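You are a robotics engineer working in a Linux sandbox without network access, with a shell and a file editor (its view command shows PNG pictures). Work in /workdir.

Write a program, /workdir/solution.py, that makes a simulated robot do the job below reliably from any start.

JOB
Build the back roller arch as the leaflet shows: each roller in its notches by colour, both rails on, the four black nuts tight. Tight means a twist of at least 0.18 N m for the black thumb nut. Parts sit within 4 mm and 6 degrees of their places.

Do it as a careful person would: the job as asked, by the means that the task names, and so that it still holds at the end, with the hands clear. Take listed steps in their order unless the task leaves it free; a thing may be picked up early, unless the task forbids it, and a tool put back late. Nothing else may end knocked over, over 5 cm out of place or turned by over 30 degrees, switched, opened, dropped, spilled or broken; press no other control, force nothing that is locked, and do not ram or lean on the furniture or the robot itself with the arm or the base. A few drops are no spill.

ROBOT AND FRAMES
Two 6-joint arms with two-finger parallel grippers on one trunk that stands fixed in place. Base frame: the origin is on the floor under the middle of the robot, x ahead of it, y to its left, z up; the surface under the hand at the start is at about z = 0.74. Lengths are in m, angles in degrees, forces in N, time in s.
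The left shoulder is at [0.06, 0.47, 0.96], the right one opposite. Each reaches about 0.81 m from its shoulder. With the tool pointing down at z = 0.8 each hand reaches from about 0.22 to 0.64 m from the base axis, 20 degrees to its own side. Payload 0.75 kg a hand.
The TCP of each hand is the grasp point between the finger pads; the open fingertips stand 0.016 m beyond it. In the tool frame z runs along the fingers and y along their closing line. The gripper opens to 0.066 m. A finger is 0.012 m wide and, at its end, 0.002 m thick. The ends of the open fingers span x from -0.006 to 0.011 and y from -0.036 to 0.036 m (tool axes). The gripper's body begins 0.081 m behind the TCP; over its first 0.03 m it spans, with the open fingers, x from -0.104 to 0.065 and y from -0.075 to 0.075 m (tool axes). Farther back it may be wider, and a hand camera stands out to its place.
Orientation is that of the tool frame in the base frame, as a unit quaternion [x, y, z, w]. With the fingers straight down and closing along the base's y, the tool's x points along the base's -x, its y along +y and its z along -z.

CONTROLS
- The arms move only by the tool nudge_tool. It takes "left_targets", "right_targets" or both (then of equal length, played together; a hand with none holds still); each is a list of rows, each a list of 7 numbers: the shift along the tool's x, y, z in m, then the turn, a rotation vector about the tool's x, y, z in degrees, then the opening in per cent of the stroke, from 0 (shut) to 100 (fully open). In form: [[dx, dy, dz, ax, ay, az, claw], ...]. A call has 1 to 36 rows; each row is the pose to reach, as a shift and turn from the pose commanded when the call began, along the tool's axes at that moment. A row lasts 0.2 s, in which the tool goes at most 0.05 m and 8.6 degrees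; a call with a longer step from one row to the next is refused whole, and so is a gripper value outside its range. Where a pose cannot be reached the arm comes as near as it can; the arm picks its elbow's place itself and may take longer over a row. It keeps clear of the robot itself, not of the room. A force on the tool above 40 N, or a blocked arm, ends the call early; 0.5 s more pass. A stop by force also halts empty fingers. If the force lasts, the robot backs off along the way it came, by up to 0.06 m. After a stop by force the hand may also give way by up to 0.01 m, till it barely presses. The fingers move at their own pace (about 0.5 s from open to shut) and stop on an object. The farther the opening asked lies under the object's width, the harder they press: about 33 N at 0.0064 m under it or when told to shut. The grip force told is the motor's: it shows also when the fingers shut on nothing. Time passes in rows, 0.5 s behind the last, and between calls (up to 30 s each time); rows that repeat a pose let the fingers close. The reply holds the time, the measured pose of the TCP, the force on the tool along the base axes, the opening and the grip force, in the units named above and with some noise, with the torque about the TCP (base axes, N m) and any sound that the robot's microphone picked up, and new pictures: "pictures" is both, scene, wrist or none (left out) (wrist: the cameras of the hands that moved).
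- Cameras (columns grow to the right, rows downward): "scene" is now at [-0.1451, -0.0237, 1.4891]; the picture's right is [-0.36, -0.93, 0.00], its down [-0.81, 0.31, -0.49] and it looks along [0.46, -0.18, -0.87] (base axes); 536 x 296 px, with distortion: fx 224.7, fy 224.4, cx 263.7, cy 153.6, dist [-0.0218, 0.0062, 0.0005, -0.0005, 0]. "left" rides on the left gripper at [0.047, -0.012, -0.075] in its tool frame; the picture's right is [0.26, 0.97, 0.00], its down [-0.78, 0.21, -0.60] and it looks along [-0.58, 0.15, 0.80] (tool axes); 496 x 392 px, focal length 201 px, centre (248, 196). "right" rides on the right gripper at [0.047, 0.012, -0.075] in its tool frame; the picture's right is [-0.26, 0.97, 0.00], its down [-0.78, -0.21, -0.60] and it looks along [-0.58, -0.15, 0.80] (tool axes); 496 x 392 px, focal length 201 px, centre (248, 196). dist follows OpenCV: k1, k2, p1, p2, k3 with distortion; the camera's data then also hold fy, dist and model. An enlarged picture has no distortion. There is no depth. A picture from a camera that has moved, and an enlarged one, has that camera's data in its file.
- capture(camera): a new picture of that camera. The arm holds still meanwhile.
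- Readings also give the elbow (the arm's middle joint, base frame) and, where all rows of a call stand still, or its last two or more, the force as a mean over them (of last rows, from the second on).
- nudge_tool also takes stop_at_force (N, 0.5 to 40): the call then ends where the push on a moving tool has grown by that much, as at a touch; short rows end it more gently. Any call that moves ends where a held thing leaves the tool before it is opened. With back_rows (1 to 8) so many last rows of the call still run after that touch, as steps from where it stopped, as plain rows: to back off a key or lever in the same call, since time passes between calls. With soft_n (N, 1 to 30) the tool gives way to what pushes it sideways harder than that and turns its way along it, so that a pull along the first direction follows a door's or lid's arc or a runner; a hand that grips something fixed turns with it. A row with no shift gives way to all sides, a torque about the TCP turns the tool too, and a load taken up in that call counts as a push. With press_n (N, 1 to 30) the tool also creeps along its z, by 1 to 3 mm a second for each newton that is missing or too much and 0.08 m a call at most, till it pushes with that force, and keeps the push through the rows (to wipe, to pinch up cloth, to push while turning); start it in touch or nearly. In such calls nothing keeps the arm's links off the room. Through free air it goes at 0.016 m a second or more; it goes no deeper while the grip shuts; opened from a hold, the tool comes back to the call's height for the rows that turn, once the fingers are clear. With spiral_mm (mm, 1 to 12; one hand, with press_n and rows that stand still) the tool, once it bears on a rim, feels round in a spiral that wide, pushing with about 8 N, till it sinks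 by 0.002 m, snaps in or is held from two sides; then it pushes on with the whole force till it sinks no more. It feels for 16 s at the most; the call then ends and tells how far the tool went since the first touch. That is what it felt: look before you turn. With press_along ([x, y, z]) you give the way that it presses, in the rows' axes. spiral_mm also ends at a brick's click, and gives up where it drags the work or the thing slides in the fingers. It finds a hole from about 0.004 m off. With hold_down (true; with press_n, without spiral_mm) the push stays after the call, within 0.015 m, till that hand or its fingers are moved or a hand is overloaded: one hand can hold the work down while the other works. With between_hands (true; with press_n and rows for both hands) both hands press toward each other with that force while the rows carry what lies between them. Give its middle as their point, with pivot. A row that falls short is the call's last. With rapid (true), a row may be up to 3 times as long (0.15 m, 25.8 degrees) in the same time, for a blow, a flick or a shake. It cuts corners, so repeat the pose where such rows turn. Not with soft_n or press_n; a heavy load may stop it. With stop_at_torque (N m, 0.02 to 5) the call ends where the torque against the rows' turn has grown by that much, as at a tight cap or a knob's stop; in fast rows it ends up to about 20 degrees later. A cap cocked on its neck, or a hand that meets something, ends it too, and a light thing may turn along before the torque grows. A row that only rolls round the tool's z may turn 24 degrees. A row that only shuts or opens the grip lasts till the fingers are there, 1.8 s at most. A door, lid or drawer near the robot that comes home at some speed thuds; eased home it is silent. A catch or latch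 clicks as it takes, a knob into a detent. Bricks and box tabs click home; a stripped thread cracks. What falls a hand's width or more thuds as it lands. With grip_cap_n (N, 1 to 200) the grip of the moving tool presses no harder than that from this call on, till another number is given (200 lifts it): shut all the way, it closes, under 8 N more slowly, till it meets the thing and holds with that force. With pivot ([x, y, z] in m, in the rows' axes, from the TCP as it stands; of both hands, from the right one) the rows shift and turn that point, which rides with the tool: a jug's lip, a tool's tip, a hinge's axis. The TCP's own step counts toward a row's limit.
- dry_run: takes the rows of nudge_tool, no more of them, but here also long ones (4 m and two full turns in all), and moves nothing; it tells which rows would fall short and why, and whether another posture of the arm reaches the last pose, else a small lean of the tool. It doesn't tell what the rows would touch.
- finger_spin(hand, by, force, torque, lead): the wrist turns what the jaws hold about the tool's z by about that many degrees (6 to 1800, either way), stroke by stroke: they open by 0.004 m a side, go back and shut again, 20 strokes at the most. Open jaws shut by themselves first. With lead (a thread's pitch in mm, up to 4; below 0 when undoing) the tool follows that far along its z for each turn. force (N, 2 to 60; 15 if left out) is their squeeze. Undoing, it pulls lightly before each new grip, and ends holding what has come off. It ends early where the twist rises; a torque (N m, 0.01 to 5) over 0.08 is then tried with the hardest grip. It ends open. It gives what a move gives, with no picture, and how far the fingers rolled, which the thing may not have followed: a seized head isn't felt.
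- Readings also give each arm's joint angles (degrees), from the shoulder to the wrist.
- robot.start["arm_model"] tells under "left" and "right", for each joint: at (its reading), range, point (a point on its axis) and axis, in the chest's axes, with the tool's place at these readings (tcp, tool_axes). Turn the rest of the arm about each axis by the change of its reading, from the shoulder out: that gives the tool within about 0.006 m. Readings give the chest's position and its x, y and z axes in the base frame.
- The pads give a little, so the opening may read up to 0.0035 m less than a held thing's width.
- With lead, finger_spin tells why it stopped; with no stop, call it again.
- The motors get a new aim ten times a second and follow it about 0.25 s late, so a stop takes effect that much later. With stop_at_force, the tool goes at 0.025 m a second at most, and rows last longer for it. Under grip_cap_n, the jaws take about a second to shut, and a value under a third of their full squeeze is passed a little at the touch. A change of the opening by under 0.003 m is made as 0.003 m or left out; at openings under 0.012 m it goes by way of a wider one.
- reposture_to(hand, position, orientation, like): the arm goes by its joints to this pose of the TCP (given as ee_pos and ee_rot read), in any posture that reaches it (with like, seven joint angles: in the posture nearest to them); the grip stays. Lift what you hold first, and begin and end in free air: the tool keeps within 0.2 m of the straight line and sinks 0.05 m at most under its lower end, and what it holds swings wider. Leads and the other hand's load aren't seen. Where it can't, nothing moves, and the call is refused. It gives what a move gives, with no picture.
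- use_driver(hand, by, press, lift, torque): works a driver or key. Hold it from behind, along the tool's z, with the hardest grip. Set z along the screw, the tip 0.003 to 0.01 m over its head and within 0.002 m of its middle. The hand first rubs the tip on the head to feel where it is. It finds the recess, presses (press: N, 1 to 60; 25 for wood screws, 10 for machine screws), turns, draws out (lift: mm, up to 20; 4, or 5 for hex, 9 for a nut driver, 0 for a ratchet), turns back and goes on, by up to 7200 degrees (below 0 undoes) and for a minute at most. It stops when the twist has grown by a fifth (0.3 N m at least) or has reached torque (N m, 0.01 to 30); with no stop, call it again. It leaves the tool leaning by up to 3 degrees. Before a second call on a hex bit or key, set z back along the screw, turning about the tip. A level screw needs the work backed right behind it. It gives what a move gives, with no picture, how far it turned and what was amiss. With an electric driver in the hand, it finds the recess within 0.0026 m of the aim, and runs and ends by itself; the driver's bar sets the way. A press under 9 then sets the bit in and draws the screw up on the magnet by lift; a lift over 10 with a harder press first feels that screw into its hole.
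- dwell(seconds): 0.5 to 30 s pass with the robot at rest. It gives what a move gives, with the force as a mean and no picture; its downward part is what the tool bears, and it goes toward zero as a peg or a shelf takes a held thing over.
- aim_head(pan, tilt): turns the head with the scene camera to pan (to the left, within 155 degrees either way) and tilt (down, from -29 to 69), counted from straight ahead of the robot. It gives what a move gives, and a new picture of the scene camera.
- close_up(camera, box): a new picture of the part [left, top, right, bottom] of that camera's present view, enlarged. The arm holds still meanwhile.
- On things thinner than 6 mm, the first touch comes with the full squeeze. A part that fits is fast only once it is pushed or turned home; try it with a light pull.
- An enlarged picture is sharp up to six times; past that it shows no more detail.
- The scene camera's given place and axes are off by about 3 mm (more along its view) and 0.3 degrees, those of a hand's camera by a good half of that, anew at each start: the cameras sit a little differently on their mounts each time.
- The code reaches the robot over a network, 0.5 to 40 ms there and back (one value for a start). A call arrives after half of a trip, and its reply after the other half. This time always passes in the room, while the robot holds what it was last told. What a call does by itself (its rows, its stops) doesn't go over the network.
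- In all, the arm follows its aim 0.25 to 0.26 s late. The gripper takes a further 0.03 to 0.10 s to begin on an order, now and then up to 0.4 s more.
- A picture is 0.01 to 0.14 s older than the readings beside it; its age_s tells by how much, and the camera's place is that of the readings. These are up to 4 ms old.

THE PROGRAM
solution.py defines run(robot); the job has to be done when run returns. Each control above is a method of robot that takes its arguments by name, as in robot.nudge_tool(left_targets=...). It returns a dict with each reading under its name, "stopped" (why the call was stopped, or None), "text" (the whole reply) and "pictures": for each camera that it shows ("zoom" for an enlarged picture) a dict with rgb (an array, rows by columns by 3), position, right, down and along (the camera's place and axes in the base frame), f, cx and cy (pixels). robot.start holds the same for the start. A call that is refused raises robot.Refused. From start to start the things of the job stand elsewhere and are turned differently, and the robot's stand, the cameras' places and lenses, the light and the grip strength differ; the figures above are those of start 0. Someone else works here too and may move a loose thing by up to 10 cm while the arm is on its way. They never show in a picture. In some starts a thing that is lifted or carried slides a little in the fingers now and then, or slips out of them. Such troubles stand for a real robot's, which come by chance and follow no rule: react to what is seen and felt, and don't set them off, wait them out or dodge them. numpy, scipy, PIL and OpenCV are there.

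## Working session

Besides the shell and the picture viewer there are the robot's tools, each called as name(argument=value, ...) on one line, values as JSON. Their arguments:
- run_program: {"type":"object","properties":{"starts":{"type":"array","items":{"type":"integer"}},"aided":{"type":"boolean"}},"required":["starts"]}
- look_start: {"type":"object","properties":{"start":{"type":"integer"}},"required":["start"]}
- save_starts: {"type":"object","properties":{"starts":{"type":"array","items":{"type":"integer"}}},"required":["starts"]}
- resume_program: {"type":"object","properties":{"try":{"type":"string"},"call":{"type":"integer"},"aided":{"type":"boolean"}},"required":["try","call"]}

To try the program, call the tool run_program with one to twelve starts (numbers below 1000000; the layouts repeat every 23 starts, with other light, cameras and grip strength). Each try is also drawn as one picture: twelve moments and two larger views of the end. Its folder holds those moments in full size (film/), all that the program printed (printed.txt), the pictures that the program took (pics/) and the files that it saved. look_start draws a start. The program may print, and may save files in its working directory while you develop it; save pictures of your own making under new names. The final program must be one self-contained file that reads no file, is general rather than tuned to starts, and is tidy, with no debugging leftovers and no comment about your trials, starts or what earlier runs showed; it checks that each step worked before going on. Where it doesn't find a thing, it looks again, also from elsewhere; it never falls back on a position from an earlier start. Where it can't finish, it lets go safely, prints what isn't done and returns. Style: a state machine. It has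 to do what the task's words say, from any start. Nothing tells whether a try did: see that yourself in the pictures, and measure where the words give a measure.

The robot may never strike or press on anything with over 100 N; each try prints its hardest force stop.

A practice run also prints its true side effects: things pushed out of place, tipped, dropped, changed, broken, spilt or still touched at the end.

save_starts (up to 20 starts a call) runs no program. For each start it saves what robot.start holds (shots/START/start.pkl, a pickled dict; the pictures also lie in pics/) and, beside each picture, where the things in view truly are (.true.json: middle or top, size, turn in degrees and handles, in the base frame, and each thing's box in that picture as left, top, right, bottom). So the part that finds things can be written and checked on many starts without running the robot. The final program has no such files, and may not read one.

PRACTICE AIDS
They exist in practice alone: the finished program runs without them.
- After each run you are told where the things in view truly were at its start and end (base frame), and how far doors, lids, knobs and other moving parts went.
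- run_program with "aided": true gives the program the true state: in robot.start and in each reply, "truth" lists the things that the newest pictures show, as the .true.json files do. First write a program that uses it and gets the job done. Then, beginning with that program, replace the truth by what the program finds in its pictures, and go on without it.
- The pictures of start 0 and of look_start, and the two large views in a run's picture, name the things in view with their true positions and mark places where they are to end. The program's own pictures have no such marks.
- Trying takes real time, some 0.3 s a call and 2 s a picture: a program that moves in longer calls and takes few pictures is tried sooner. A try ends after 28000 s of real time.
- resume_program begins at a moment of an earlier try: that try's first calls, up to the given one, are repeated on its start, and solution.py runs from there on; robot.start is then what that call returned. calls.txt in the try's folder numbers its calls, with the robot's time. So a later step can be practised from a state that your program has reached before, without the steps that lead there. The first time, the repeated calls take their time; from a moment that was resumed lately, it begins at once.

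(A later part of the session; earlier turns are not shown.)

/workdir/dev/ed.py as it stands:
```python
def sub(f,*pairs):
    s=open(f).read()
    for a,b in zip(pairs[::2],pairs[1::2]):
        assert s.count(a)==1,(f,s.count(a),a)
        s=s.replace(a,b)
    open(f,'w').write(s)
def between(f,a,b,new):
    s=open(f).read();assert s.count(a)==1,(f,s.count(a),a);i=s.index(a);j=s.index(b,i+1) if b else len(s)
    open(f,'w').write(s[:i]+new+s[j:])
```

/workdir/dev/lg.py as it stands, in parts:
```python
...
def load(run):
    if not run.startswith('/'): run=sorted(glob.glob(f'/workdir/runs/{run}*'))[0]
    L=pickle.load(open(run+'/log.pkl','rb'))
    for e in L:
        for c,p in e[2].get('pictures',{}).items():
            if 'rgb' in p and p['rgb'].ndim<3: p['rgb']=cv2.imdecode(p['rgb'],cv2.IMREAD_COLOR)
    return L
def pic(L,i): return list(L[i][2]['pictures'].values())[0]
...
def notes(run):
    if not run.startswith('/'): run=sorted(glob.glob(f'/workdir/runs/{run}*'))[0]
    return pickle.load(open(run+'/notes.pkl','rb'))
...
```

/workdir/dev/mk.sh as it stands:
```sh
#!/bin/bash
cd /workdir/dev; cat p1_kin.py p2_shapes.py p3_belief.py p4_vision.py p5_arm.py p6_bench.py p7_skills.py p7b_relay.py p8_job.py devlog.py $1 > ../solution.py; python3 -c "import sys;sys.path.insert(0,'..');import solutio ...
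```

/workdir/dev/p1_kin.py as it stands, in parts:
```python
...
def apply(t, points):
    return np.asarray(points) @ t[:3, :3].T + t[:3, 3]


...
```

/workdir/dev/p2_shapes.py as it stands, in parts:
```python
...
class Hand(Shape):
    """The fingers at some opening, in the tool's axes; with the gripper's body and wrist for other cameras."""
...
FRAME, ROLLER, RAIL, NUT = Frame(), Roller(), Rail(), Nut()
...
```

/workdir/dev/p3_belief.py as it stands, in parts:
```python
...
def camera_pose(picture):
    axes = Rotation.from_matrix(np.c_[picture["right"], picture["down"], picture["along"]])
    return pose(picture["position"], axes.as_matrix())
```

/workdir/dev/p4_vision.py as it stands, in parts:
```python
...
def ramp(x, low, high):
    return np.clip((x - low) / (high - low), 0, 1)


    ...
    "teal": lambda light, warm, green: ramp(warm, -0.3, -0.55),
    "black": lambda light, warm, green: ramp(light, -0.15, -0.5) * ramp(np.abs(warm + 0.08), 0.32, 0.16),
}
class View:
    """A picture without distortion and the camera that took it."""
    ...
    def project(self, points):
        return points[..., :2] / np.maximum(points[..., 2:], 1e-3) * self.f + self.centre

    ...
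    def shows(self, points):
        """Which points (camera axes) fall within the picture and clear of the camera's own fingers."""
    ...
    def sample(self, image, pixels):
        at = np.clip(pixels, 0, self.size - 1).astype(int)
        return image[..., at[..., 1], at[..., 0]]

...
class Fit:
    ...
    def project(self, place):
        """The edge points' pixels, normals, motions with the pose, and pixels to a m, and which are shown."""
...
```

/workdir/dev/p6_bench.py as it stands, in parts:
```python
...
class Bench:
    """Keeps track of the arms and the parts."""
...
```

View /workdir/v/a.png

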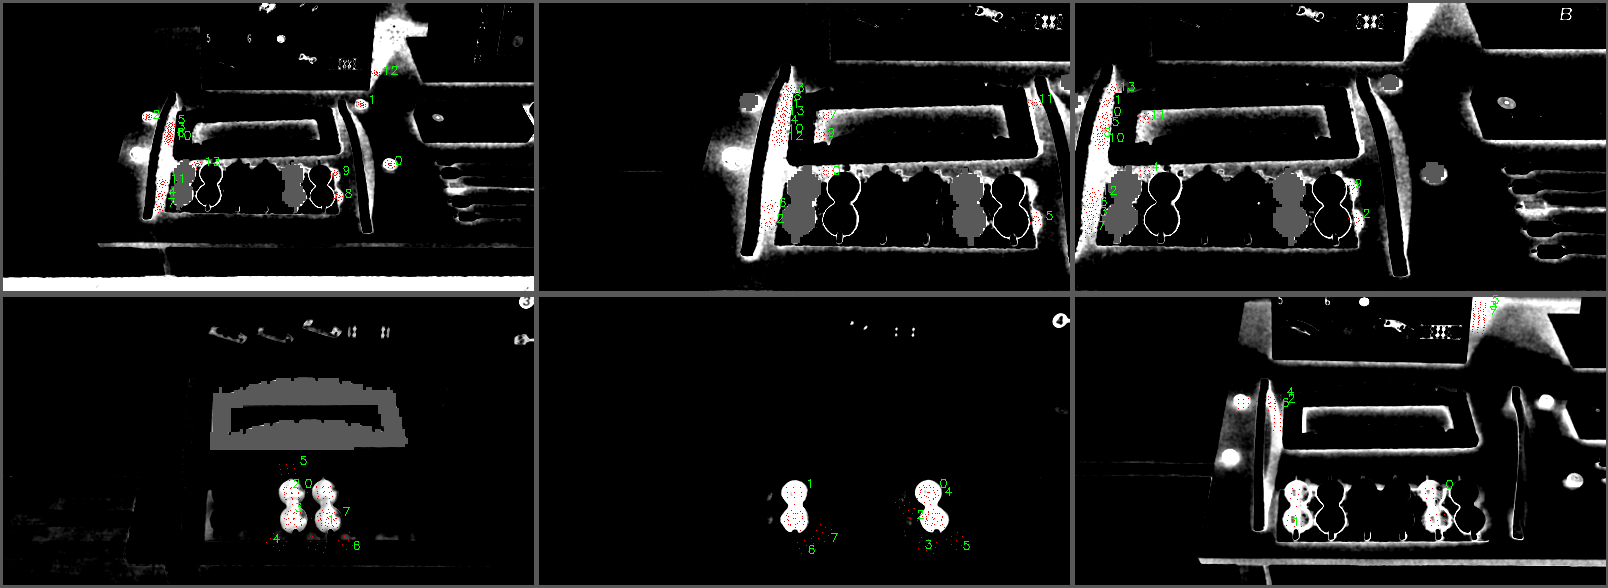

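```bash
cd /workdir/dev; export OMP_NUM_THREADS=1 OPENBLAS_NUM_THREADS=1; cat > col2.py <<'E'
import vt2
from vt2 import *
from lg import notes
def f(run):
    L=load(run);N=notes(run);out={}
    class R: start=L[0][2]
    b=Bench(R);last=None
    seen=set()
    for m in N:
        if m[0]!='fit' or m[3]<.7 or m[2] not in('nut','black roller') or m[4]<50: continue
        i=m[1];cam=L[i][1]['camera'];key=(m[2],'scene' if cam=='scene' else 'hand')
        if len(out.get(key,[]))>=14 or (cam!='scene' and i%5): continue
        p=pic(L,i)
        if last!=i:
            c=type('C',(),{})();c.pose=camera_pose(p);c.mean=b.arms[cam].camera.mean if cam!='scene' else None
            v=View(p,c,None if cam=='scene' else Hand(.03));last=i
        sh=NUT if m[2]=='nut' else ROLLER
        s=apply(m[8],sh.spots);s=s[v.shows(s)]
        if len(s)<5: continue
        t=v.sample(v.tones.transpose(2,0,1),v.project(s))
        out.setdefault(key,[]).append((np.median(t[0]),np.median(t[1])))
    return run+' '+' | '.join(f'{k[0][:3]} {k[1]} {np.percentile(np.array(x)[:,0],[10,50,90]).round(1)} w{np.percentile(np.array(x)[:,1],[10,90]).round(2)}' for k,x in sorted(out.items()))
from multiprocessing import Pool
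for l in Pool(2).imap(f,sys.argv[1:]): sys.stdout.write(l+'\n')
E
python3 col2.py 020_start0 020_start2 020_start5 020_start7 020_start9 020_start19 020_start20 017_start1 017_start3 017_start6
```

```text
020_start0 bla hand [-1.2 -0.9 -0.8] w[-0.17 -0.06] | bla scene [-0.9 -0.8 -0.7] w[-0.13 -0.08] | nut hand [-1.5 -1.1 -0.8] w[-0.09 -0.04] | nut scene [-0.9 -0.7 -0.3] w[-0.13 -0.1 ]
020_start2 bla hand [-0.7 -0.7 -0.7] w[-0.05 -0.04] | bla scene [-0.8 -0.7 -0.7] w[-0.1  -0.05] | nut hand [-1.2 -1.  -1. ] w[-0.14 -0.03] | nut scene [-0.9 -0.8 -0.7] w[-0.12 -0.08]
020_start5 bla hand [-1.4 -0.9 -0.6] w[-0.21 -0.13] | bla scene [-1.  -0.9 -0.8] w[-0.21 -0.07] | nut hand [-1.  -0.8 -0.3] w[-0.11  0.03] | nut scene [-1.  -0.9 -0.8] w[-0.14 -0.03]
020_start7 bla hand [-0.8 -0.7 -0.7] w[-0.15 -0.08] | bla scene [-0.9 -0.8 -0.7] w[-0.11 -0.05] | nut hand [-1.3 -1.2 -0.9] w[-0.14 -0.07] | nut scene [-1.  -0.9 -0.6] w[-0.11 -0.07]
020_start9 bla hand [-0.9 -0.9 -0.7] w[-0.08 -0.05] | bla scene [-0.9 -0.9 -0.8] w[-0.07 -0.03] | nut scene [-1. -1. -1.] w[-0.06 -0.04]
020_start19 bla hand [-1.3 -1.  -0.6] w[-0.17 -0.08] | bla scene [-0.9 -0.9 -0.7] w[-0.15 -0.06] | nut scene [-0.9 -0.9 -0.8] w[-0.13 -0.06]
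020_start20 bla hand [-1.3 -0.8 -0.5] w[-0.12 -0.01] | bla scene [-0.9 -0.9 -0.8] w[-0.13 -0.04] | nut scene [-0.9 -0.8 -0.7] w[-0.09 -0.05]
017_start1 bla hand [-0.7 -0.6 -0.5] w[-0.25 -0.07] | bla scene [-0.9 -0.8 -0.7] w[-0.17 -0.08] | nut hand [-1.3 -1.3 -1.2] w[-0.11 -0.1 ] | nut scene [-1.  -1.  -0.4] w[-0.19 -0.12]
017_start3 bla hand [-0.8 -0.8 -0.7] w[-0.11 -0.04] | bla scene [-0.9 -0.8 -0.8] w[-0.07 -0.01] | nut hand [-1.2 -1.  -0.8] w[-0.07 -0.03] | nut scene [-1.  -0.9 -0.9] w[-0.06 -0.01]
017_start6 bla hand [-0.9 -0.7 -0.4] w[-0.09 -0.05] | bla scene [-0.8 -0.7 -0.7] w[-0.09 -0.05] | nut hand [-1.2 -1.1 -0.9] w[-0.1  -0.07] | nut scene [-0.9 -0.8 -0.7] w[-0.09 -0.05]
```

```bash
cd /workdir/dev; export OMP_NUM_THREADS=1 OPENBLAS_NUM_THREADS=1; python3 - <<'E'
from ed import *
sub('p4_vision.py','ramp(light, -0.15, -0.5) * ramp(np.abs(warm + 0.08), 0.32, 0.16)','ramp(light, -0.15, -0.8) * ramp(np.abs(warm + 0.1), 0.35, 0.18)')
E
./mk.sh; python3 vt2.py $(ls ../runs | grep "^020\|^016\|^014")
```

```text
014_start26 [13, 13, 13, 0.78] [] 10s
016_start1 [12, 12, 13, 0.79] ['beige roller@[ 352. -123.]'] 13s
016_start3 [13, 13, 13, 0.81] [] 10s
016_start6 [13, 13, 13, 0.76] [] 10s
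016_start9 [13, 13, 13, 0.8] [] 10s
020_start0 [13, 13, 13, 0.73] [] 11s
020_start17 [13, 13, 13, 0.78] [] 10s
020_start19 [13, 13, 13, 0.82] [] 11s
020_start2 [13, 13, 13, 0.78] [] 10s
020_start20 [13, 13, 13, 0.72] [] 11s
020_start5 [13, 13, 13, 0.77] ['nut@[ 477. -279.]'] 10s
020_start7 [13, 13, 13, 0.72] [] 9s
020_start9 [13, 13, 13, 0.79] [] 11s
```

run_program(starts=[9,17,19,20,2,8])

```text
start 9: the program ran to its end; ended at 2468 s after 1112 calls; force stops 0; side effects: none; picture: runs/022_start9/film.png
truly, at the start (base frame, m): roller frame middle [0.617, -0.132, 0.771], turned -90.0 degrees; beige roller middle [0.434, -0.074, 0.768], turned -87.0 degrees; teal roller middle [0.443, -0.242, 0.768], turned -87.0 degrees; black roller middle [0.428, 0.037, 0.768], turned -87.0 degrees; black roller middle [0.44, -0.186, 0.768], turned -87.0 degrees; teal roller middle [0.431, -0.018, 0.768], turned -87.0 degrees; beige roller middle [0.437, -0.13, 0.768], turned -87.0 degrees; curved keeper rail middle [0.561, 0.112, 0.765], turned 1.0 degrees; curved keeper rail middle [0.549, -0.341, 0.765], turned 1.0 degrees; black thumb nut middle [0.488, 0.16, 0.747], turned -107.0 degrees; black thumb nut middle [0.562, 0.164, 0.747], turned 110.0 degrees; black thumb nut middle [0.481, -0.395, 0.747], turned 151.0 degrees; black thumb nut middle [0.651, -0.398, 0.747], turned 140.0 degrees; ribbed roller rest middle [0.436, -0.102, 0.745], turned -87.0 degrees; blue plug middle [0.385, -0.518, 0.747], turned -90.0 degrees; yellow plug middle [0.42, -0.518, 0.747], turned -90.0 degrees
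truly, at the end (base frame, m): roller frame middle [0.514, -0.103, 0.771], turned -82.0 degrees; beige roller middle [0.499, 0.016, 0.767], turned -82.0 degrees; teal roller middle [0.525, -0.174, 0.784], turned -82.0 degrees; black roller middle [0.511, -0.079, 0.793], turned -83.0 degrees; black roller middle [0.517, -0.127, 0.793], turned -82.0 degrees; teal roller middle [0.505, -0.032, 0.785], turned -82.0 degrees; beige roller middle [0.532, -0.221, 0.767], turned -82.0 degrees; curved keeper rail middle [0.457, -0.111, 0.785], turned -82.0 degrees; curved keeper rail middle [0.569, -0.095, 0.785], turned 98.0 degrees; black thumb nut middle [0.436, 0.053, 0.776], turned 157.0 degrees; black thumb nut middle [0.547, 0.068, 0.776], turned 112.0 degrees; black thumb nut middle [0.481, -0.274, 0.776], turned -160.0 degrees; black thumb nut middle [0.592, -0.259, 0.776], turned -170.0 degrees; blue plug middle [0.385, -0.518, 0.747], turned -90.0 degrees; yellow plug middle [0.42, -0.518, 0.747], turned -90.0 degrees; green plug middle [0.455, -0.518, 0.747], turned -90.0 degrees
[104] Trouble: no way to reach the left teal roller
[1112] The arch is built.
[1112] t 2466.9 cpu 160

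start 17: the program ran to its end; ended at 2336 s after 1028 calls; force stops 0; side effects: none; picture: runs/022_start17/film.png
truly, at the start (base frame, m): roller frame middle [0.609, 0.081, 0.771], turned -86.0 degrees; beige roller middle [0.438, 0.124, 0.768], turned -93.0 degrees; teal roller middle [0.43, -0.043, 0.768], turned -93.0 degrees; black roller middle [0.443, 0.236, 0.768], turned -93.0 degrees; black roller middle [0.432, 0.013, 0.768], turned -93.0 degrees; teal roller middle [0.44, 0.18, 0.768], turned -93.0 degrees; beige roller middle [0.435, 0.069, 0.768], turned -93.0 degrees; curved keeper rail middle [0.556, 0.319, 0.765], turned -1.0 degrees; curved keeper rail middle [0.607, -0.148, 0.765], turned -4.0 degrees; black thumb nut middle [0.606, 0.37, 0.747], turned 24.0 degrees; black thumb nut middle [0.679, 0.362, 0.747], turned -88.0 degrees; black thumb nut middle [0.447, -0.206, 0.747], turned 62.0 degrees; black thumb nut middle [0.725, -0.235, 0.747], turned -85.0 degrees; ribbed roller rest middle [0.436, 0.097, 0.745], turned -93.0 degrees; blue plug middle [0.385, -0.318, 0.747], turned -90.0 degrees; yellow plug middle [0.42, -0.318, 0.747], turned -90.0 degrees
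truly, at the end (base frame, m): roller frame middle [0.529, 0.079, 0.771], turned -93.0 degrees; beige roller middle [0.534, 0.2, 0.767], turned -94.0 degrees; teal roller middle [0.527, 0.008, 0.785], turned -93.0 degrees; black roller middle [0.53, 0.104, 0.793], turned -93.0 degrees; black roller middle [0.529, 0.056, 0.793], turned -93.0 degrees; teal roller middle [0.531, 0.152, 0.785], turned -94.0 degrees; beige roller middle [0.524, -0.04, 0.767], turned -93.0 degrees; curved keeper rail middle [0.586, 0.076, 0.785], turned -93.0 degrees; curved keeper rail middle [0.473, 0.083, 0.785], turned 87.0 degrees; black thumb nut middle [0.483, 0.247, 0.776], turned 47.0 degrees; black thumb nut middle [0.594, 0.241, 0.776], turned -60.0 degrees; black thumb nut middle [0.464, -0.082, 0.776], turned 105.0 degrees; black thumb nut middle [0.575, -0.089, 0.776], turned -22.0 degrees; blue plug middle [0.385, -0.318, 0.747], turned -90.0 degrees; yellow plug middle [0.42, -0.318, 0.747], turned -90.0 degrees; green plug middle [0.455, -0.318, 0.747], turned -90.0 degrees
[770] Trouble: the nut is not where it was
[781] Trouble: no way to reach the next place
[1028] The arch is built.
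[1028] t 2334.9 cpu 166

start 19: the program ran to its end; ended at 2232 s after 1035 calls; force stops 0; side effects: none; picture: runs/022_start19/film.png
truly, at the start (base frame, m): roller frame middle [0.568, -0.026, 0.771], turned -90.0 degrees; beige roller middle [0.419, 0.028, 0.768], turned -92.0 degrees; teal roller middle [0.412, -0.14, 0.768], turned -92.0 degrees; black roller middle [0.423, 0.14, 0.768], turned -92.0 degrees; black roller middle [0.414, -0.084, 0.768], turned -92.0 degrees; teal roller middle [0.421, 0.084, 0.768], turned -92.0 degrees; beige roller middle [0.416, -0.028, 0.768], turned -92.0 degrees; curved keeper rail middle [0.582, 0.209, 0.765], turned 2.0 degrees; curved keeper rail middle [0.555, -0.24, 0.765], turned 0.0 degrees; black thumb nut middle [0.496, 0.261, 0.747], turned 157.0 degrees; black thumb nut middle [0.673, 0.133, 0.747], turned 119.0 degrees; black thumb nut middle [0.421, -0.303, 0.747], turned -104.0 degrees; black thumb nut middle [0.692, -0.323, 0.747], turned -143.0 degrees; ribbed roller rest middle [0.417, 0.0, 0.745], turned -92.0 degrees
truly, at the end (base frame, m): roller frame middle [0.503, -0.015, 0.771], turned -92.0 degrees; beige roller middle [0.509, 0.105, 0.767], turned -92.0 degrees; teal roller middle [0.498, -0.087, 0.785], turned -93.0 degrees; black roller middle [0.504, 0.009, 0.793], turned -92.0 degrees; black roller middle [0.502, -0.039, 0.793], turned -92.0 degrees; teal roller middle [0.507, 0.057, 0.785], turned -92.0 degrees; beige roller middle [0.499, -0.135, 0.767], turned -93.0 degrees; curved keeper rail middle [0.447, -0.013, 0.785], turned -92.0 degrees; curved keeper rail middle [0.559, -0.017, 0.785], turned 88.0 degrees; black thumb nut middle [0.454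, 0.152, 0.776], turned -178.0 degrees; black thumb nut middle [0.566, 0.147, 0.776], turned 112.0 degrees; black thumb nut middle [0.44, -0.177, 0.776], turned -71.0 degrees; black thumb nut middle [0.552, -0.182, 0.776], turned -80.0 degrees; blue plug middle [0.385, -0.418, 0.747], turned -90.0 degrees; yellow plug middle [0.42, -0.418, 0.747], turned -90.0 degrees; green plug middle [0.455, -0.418, 0.747], turned -90.0 degrees
[320] Trouble: the rail does not go over the studs
[837] Trouble: no way to reach the next place
[1035] The arch is built.
[1035] t 2230.5 cpu 177

start 20: the program ran to its end; ended at 2228 s after 975 calls; force stops 0; side effects: none; picture: runs/022_start20/film.png
truly, at the start (base frame, m): roller frame middle [0.635, 0.076, 0.771], turned -107.0 degrees; beige roller middle [0.414, 0.108, 0.768], turned -91.0 degrees; teal roller middle [0.41, -0.06, 0.768], turned -91.0 degrees; black roller middle [0.416, 0.22, 0.768], turned -91.0 degrees; black roller middle [0.411, -0.004, 0.768], turned -91.0 degrees; teal roller middle [0.415, 0.164, 0.768], turned -91.0 degrees; beige roller middle [0.412, 0.052, 0.768], turned -91.0 degrees; curved keeper rail middle [0.555, 0.308, 0.765], turned 2.0 degrees; curved keeper rail middle [0.534, -0.165, 0.765], turned 2.0 degrees; black thumb nut middle [0.452, 0.377, 0.747], turned 7.0 degrees; black thumb nut middle [0.755, 0.354, 0.747], turned 169.0 degrees; black thumb nut middle [0.419, -0.227, 0.747], turned 116.0 degrees; black thumb nut middle [0.697, -0.223, 0.747], turned -166.0 degrees; ribbed roller rest middle [0.413, 0.08, 0.745], turned -91.0 degrees; blue plug middle [0.385, -0.318, 0.747], turned -90.0 degrees; yellow plug middle [0.42, -0.318, 0.747],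 turned -90.0 degrees
truly, at the end (base frame, m): roller frame middle [0.512, 0.055, 0.771], turned -95.0 degrees; beige roller middle [0.522, 0.174, 0.767], turned -96.0 degrees; teal roller middle [0.506, -0.016, 0.785], turned -95.0 degrees; black roller middle [0.513, 0.079, 0.793], turned -95.0 degrees; black roller middle [0.51, 0.031, 0.793], turned -95.0 degrees; teal roller middle [0.517, 0.127, 0.785], turned -95.0 degrees; beige roller middle [0.503, -0.065, 0.767], turned -95.0 degrees; curved keeper rail middle [0.568, 0.05, 0.785], turned -95.0 degrees; curved keeper rail middle [0.456, 0.06, 0.785], turned 85.0 degrees; black thumb nut middle [0.471, 0.224, 0.776], turned 25.0 degrees; black thumb nut middle [0.583, 0.214, 0.776], turned 144.0 degrees; black thumb nut middle [0.441, -0.104, 0.776], turned 157.0 degrees; black thumb nut middle [0.553, -0.115, 0.776], turned -127.0 degrees; blue plug middle [0.385, -0.318, 0.747], turned -90.0 degrees; yellow plug middle [0.42, -0.318, 0.747], turned -90.0 degrees; green plug middle [0.455, -0.318, 0.747], turned -90.0 degrees
[781] Trouble: no way to reach the next place
[975] The arch is built.
[975] t 2226.4 cpu 145

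start 2: the program ran to its end; ended at 1817 s after 832 calls; force stops 0; side effects: none; picture: runs/022_start2/film.png
truly, at the start (base frame, m): roller frame middle [0.609, -0.108, 0.771], turned -95.0 degrees; beige roller middle [0.411, -0.101, 0.768], turned -86.0 degrees; teal roller middle [0.422, -0.269, 0.768], turned -86.0 degrees; black roller middle [0.404, 0.011, 0.768], turned -86.0 degrees; black roller middle [0.418, -0.213, 0.768], turned -86.0 degrees; teal roller middle [0.407, -0.045, 0.768], turned -86.0 degrees; beige roller middle [0.415, -0.157, 0.768], turned -86.0 degrees; curved keeper rail middle [0.555, 0.1, 0.765], turned 0.0 degrees; curved keeper rail middle [0.535, -0.328, 0.765], turned 0.0 degrees; black thumb nut middle [0.401, 0.152, 0.747], turned 58.0 degrees; black thumb nut middle [0.683, 0.145, 0.747], turned 172.0 degrees; black thumb nut middle [0.432, -0.376, 0.747], turned 68.0 degrees; black thumb nut middle [0.49, -0.427, 0.747], turned -152.0 degrees; ribbed roller rest middle [0.413, -0.129, 0.745], turned -86.0 degrees; blue plug middle [0.385, -0.518, 0.747], turned -90.0 degrees; yellow plug middle [0.42, -0.518, 0.747], turned -90.0 degrees
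truly, at the end (base frame, m): roller frame middle [0.544, -0.092, 0.771], turned -75.0 degrees; beige roller middle [0.511, 0.023, 0.767], turned -75.0 degrees; teal roller middle [0.564, -0.162, 0.784], turned -75.0 degrees; black roller middle [0.539, -0.069, 0.793], turned -75.0 degrees; black roller middle [0.55, -0.116, 0.793], turned -75.0 degrees; teal roller middle [0.527, -0.023, 0.784], turned -75.0 degrees; beige roller middle [0.575, -0.208, 0.767], turned -75.0 degrees; curved keeper rail middle [0.598, -0.078, 0.785], turned -75.0 degrees; curved keeper rail middle [0.49, -0.107, 0.785], turned 105.0 degrees; black thumb nut middle [0.447, 0.053, 0.776], turned -19.0 degrees; black thumb nut middle [0.683, 0.145, 0.747], turned 172.0 degrees; black thumb nut middle [0.545, -0.331, 0.747], turned -37.0 degrees; black thumb nut middle [0.533, -0.266, 0.776], turned 147.0 degrees; blue plug middle [0.385, -0.518, 0.747], turned -90.0 degrees; yellow plug middle [0.42, -0.518, 0.747], turned -90.0 degrees; green plug middle [0.455, -0.518, 0.747], turned -90.0 degrees
[482] Trouble: the nut is not on its stud
[683] Trouble: the nut is not where it was
[699] Trouble: the nut is not where it was
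[724] Trouble: the nut has swung round in the fingers
[759] Trouble: the nut is not where it was
[779] Trouble: the nut is not where it was
[798] Trouble: the nut is not where it was
[812] Trouble: the nut is not where it was
[830] Trouble: a pose is out of reach
[832] Not done: far left nut, far right nut
[832] t 1817.0 cpu 249

start 8: the program ran to its end; ended at 458 s after 254 calls; force stops 0; side effects: none; picture: runs/022_start8/film.png
truly, at the start (base frame, m): roller frame middle [0.563, -0.124, 0.771], turned -82.0 degrees; beige roller middle [0.357, -0.072, 0.768], turned -89.0 degrees; teal roller middle [0.36, -0.24, 0.768], turned -89.0 degrees; black roller middle [0.356, 0.04, 0.768], turned -89.0 degrees; black roller middle [0.359, -0.184, 0.768], turned -89.0 degrees; teal roller middle [0.357, -0.016, 0.768], turned -89.0 degrees; beige roller middle [0.358, -0.128, 0.768], turned -89.0 degrees; curved keeper rail middle [0.51, 0.102, 0.765], turned 0.0 degrees; curved keeper rail middle [0.488, -0.334, 0.765], turned 0.0 degrees; black thumb nut middle [0.409, 0.166, 0.747], turned -96.0 degrees; black thumb nut middle [0.47, 0.142, 0.747], turned 3.0 degrees; black thumb nut middle [0.495, -0.423, 0.747], turned 83.0 degrees; black thumb nut middle [0.653, -0.412, 0.747], turned 175.0 degrees; ribbed roller rest middle [0.358, -0.1, 0.745], turned -89.0 degrees; yellow plug middle [0.37, -0.518, 0.747], turned -90.0 degrees; green plug middle [0.405, -0.518, 0.747], turned -90.0 degrees
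truly, at the end (base frame, m): roller frame middle [0.564, -0.124, 0.771], turned -82.0 degrees; beige roller middle [0.549, -0.005, 0.767], turned -83.0 degrees; teal roller middle [0.573, -0.195, 0.784], turned -82.0 degrees; black roller middle [0.56, -0.101, 0.793], turned -82.0 degrees; black roller middle [0.568, -0.147, 0.793], turned -82.0 degrees; teal roller middle [0.555, -0.053, 0.785], turned -82.0 degrees; beige roller middle [0.581, -0.242, 0.767], turned -82.0 degrees; curved keeper rail middle [0.512, 0.098, 0.765], turned 0.0 degrees; curved keeper rail middle [0.489, -0.337, 0.765], turned 0.0 degrees; black thumb nut middle [0.409, 0.166, 0.747], turned -96.0 degrees; black thumb nut middle [0.47, 0.142, 0.747], turned 3.0 degrees; black thumb nut middle [0.495, -0.423, 0.747], turned 83.0 degrees; black thumb nut middle [0.653, -0.412, 0.747], turned 175.0 degrees; blue plug middle [0.335, -0.518, 0.747], turned -90.0 degrees; yellow plug middle [0.37, -0.518, 0.747], turned -90.0 degrees; green plug middle [0.405, -0.518, 0.747], turned -90.0 degrees
[8] Trouble: no way to reach the frame
[12] Trouble: no way to reach the frame
[16] Trouble: no way to reach the frame
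[173] Trouble: no way to reach the near stud
[177] Trouble: no way to reach the near stud
[181] Trouble: no way to reach the near stud
[185] Trouble: no way to reach the near stud
[189] Trouble: no way to reach the next place
[230] Trouble: no way to reach the next place
[254] Not done: far rail, near rail, far left nut, far right nut, near left nut, near right nut
[254] t 458.1 cpu 76
```

```bash
cd /workdir; ls; ls dev; wc -l dev/p*.py; ls runs | tail -30
```

```text
dev
mont.py
pics
runs
shots
solution.py
start0
tab.py
v
an3.py
an4.py
an5.py
an6.py
an7.py
an8.py
an9.py
base0.py
col.py
col2.py
ctl.pkl
ctl.py
ctl2.pkl
ctl3.pkl
d.sh
devlog.py
drops.py
e1.py
e10.py
e2.py
e3.py
e4.py
e5.py
e6.py
e7.py
e8.py
e9.py
e_ctl.py
e_peek.py
e_rol.py
ed.py
edit1.py
edit2.py
edit3.py
edit4.py
edit5.py
edit6.py
fing.py
fing2.py
fit1.pkl
fit1.py
fit2.py
fit3.py
geo0.py
kin_test.py
lg.py
mk.sh
mock.py
offplan.py
old
p1_kin.py
p2_shapes.py
p3_belief.py
p4_vision.py
p5_arm.py
p6_bench.py
p7_skills.py
p7b_relay.py
p8_job.py
prof.py
q.py
q1.py
q2.py
q3.py
q4.py
q5.py
t1.py
t2.py
t3.py
vt.py
vt2.py
vt3.py
  191 dev/p1_kin.py
  239 dev/p2_shapes.py
   91 dev/p3_belief.py
  269 dev/p4_vision.py
  209 dev/p5_arm.py
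  299 dev/p6_bench.py
  588 dev/p7_skills.py
   73 dev/p7b_relay.py
  119 dev/p8_job.py
   10 dev/prof.py
 2088 total
015_start26
016_start1
016_start3
016_start6
016_start9
017_start1
017_start3
017_start6
017_start9
018_start1
018_start6
018_start9
019_start1
019_start6
019_start9
020_start0
020_start17
020_start19
020_start2
020_start20
020_start5
020_start7
020_start9
021_start19
022_start17
022_start19
022_start2
022_start20
022_start8
022_start9
```

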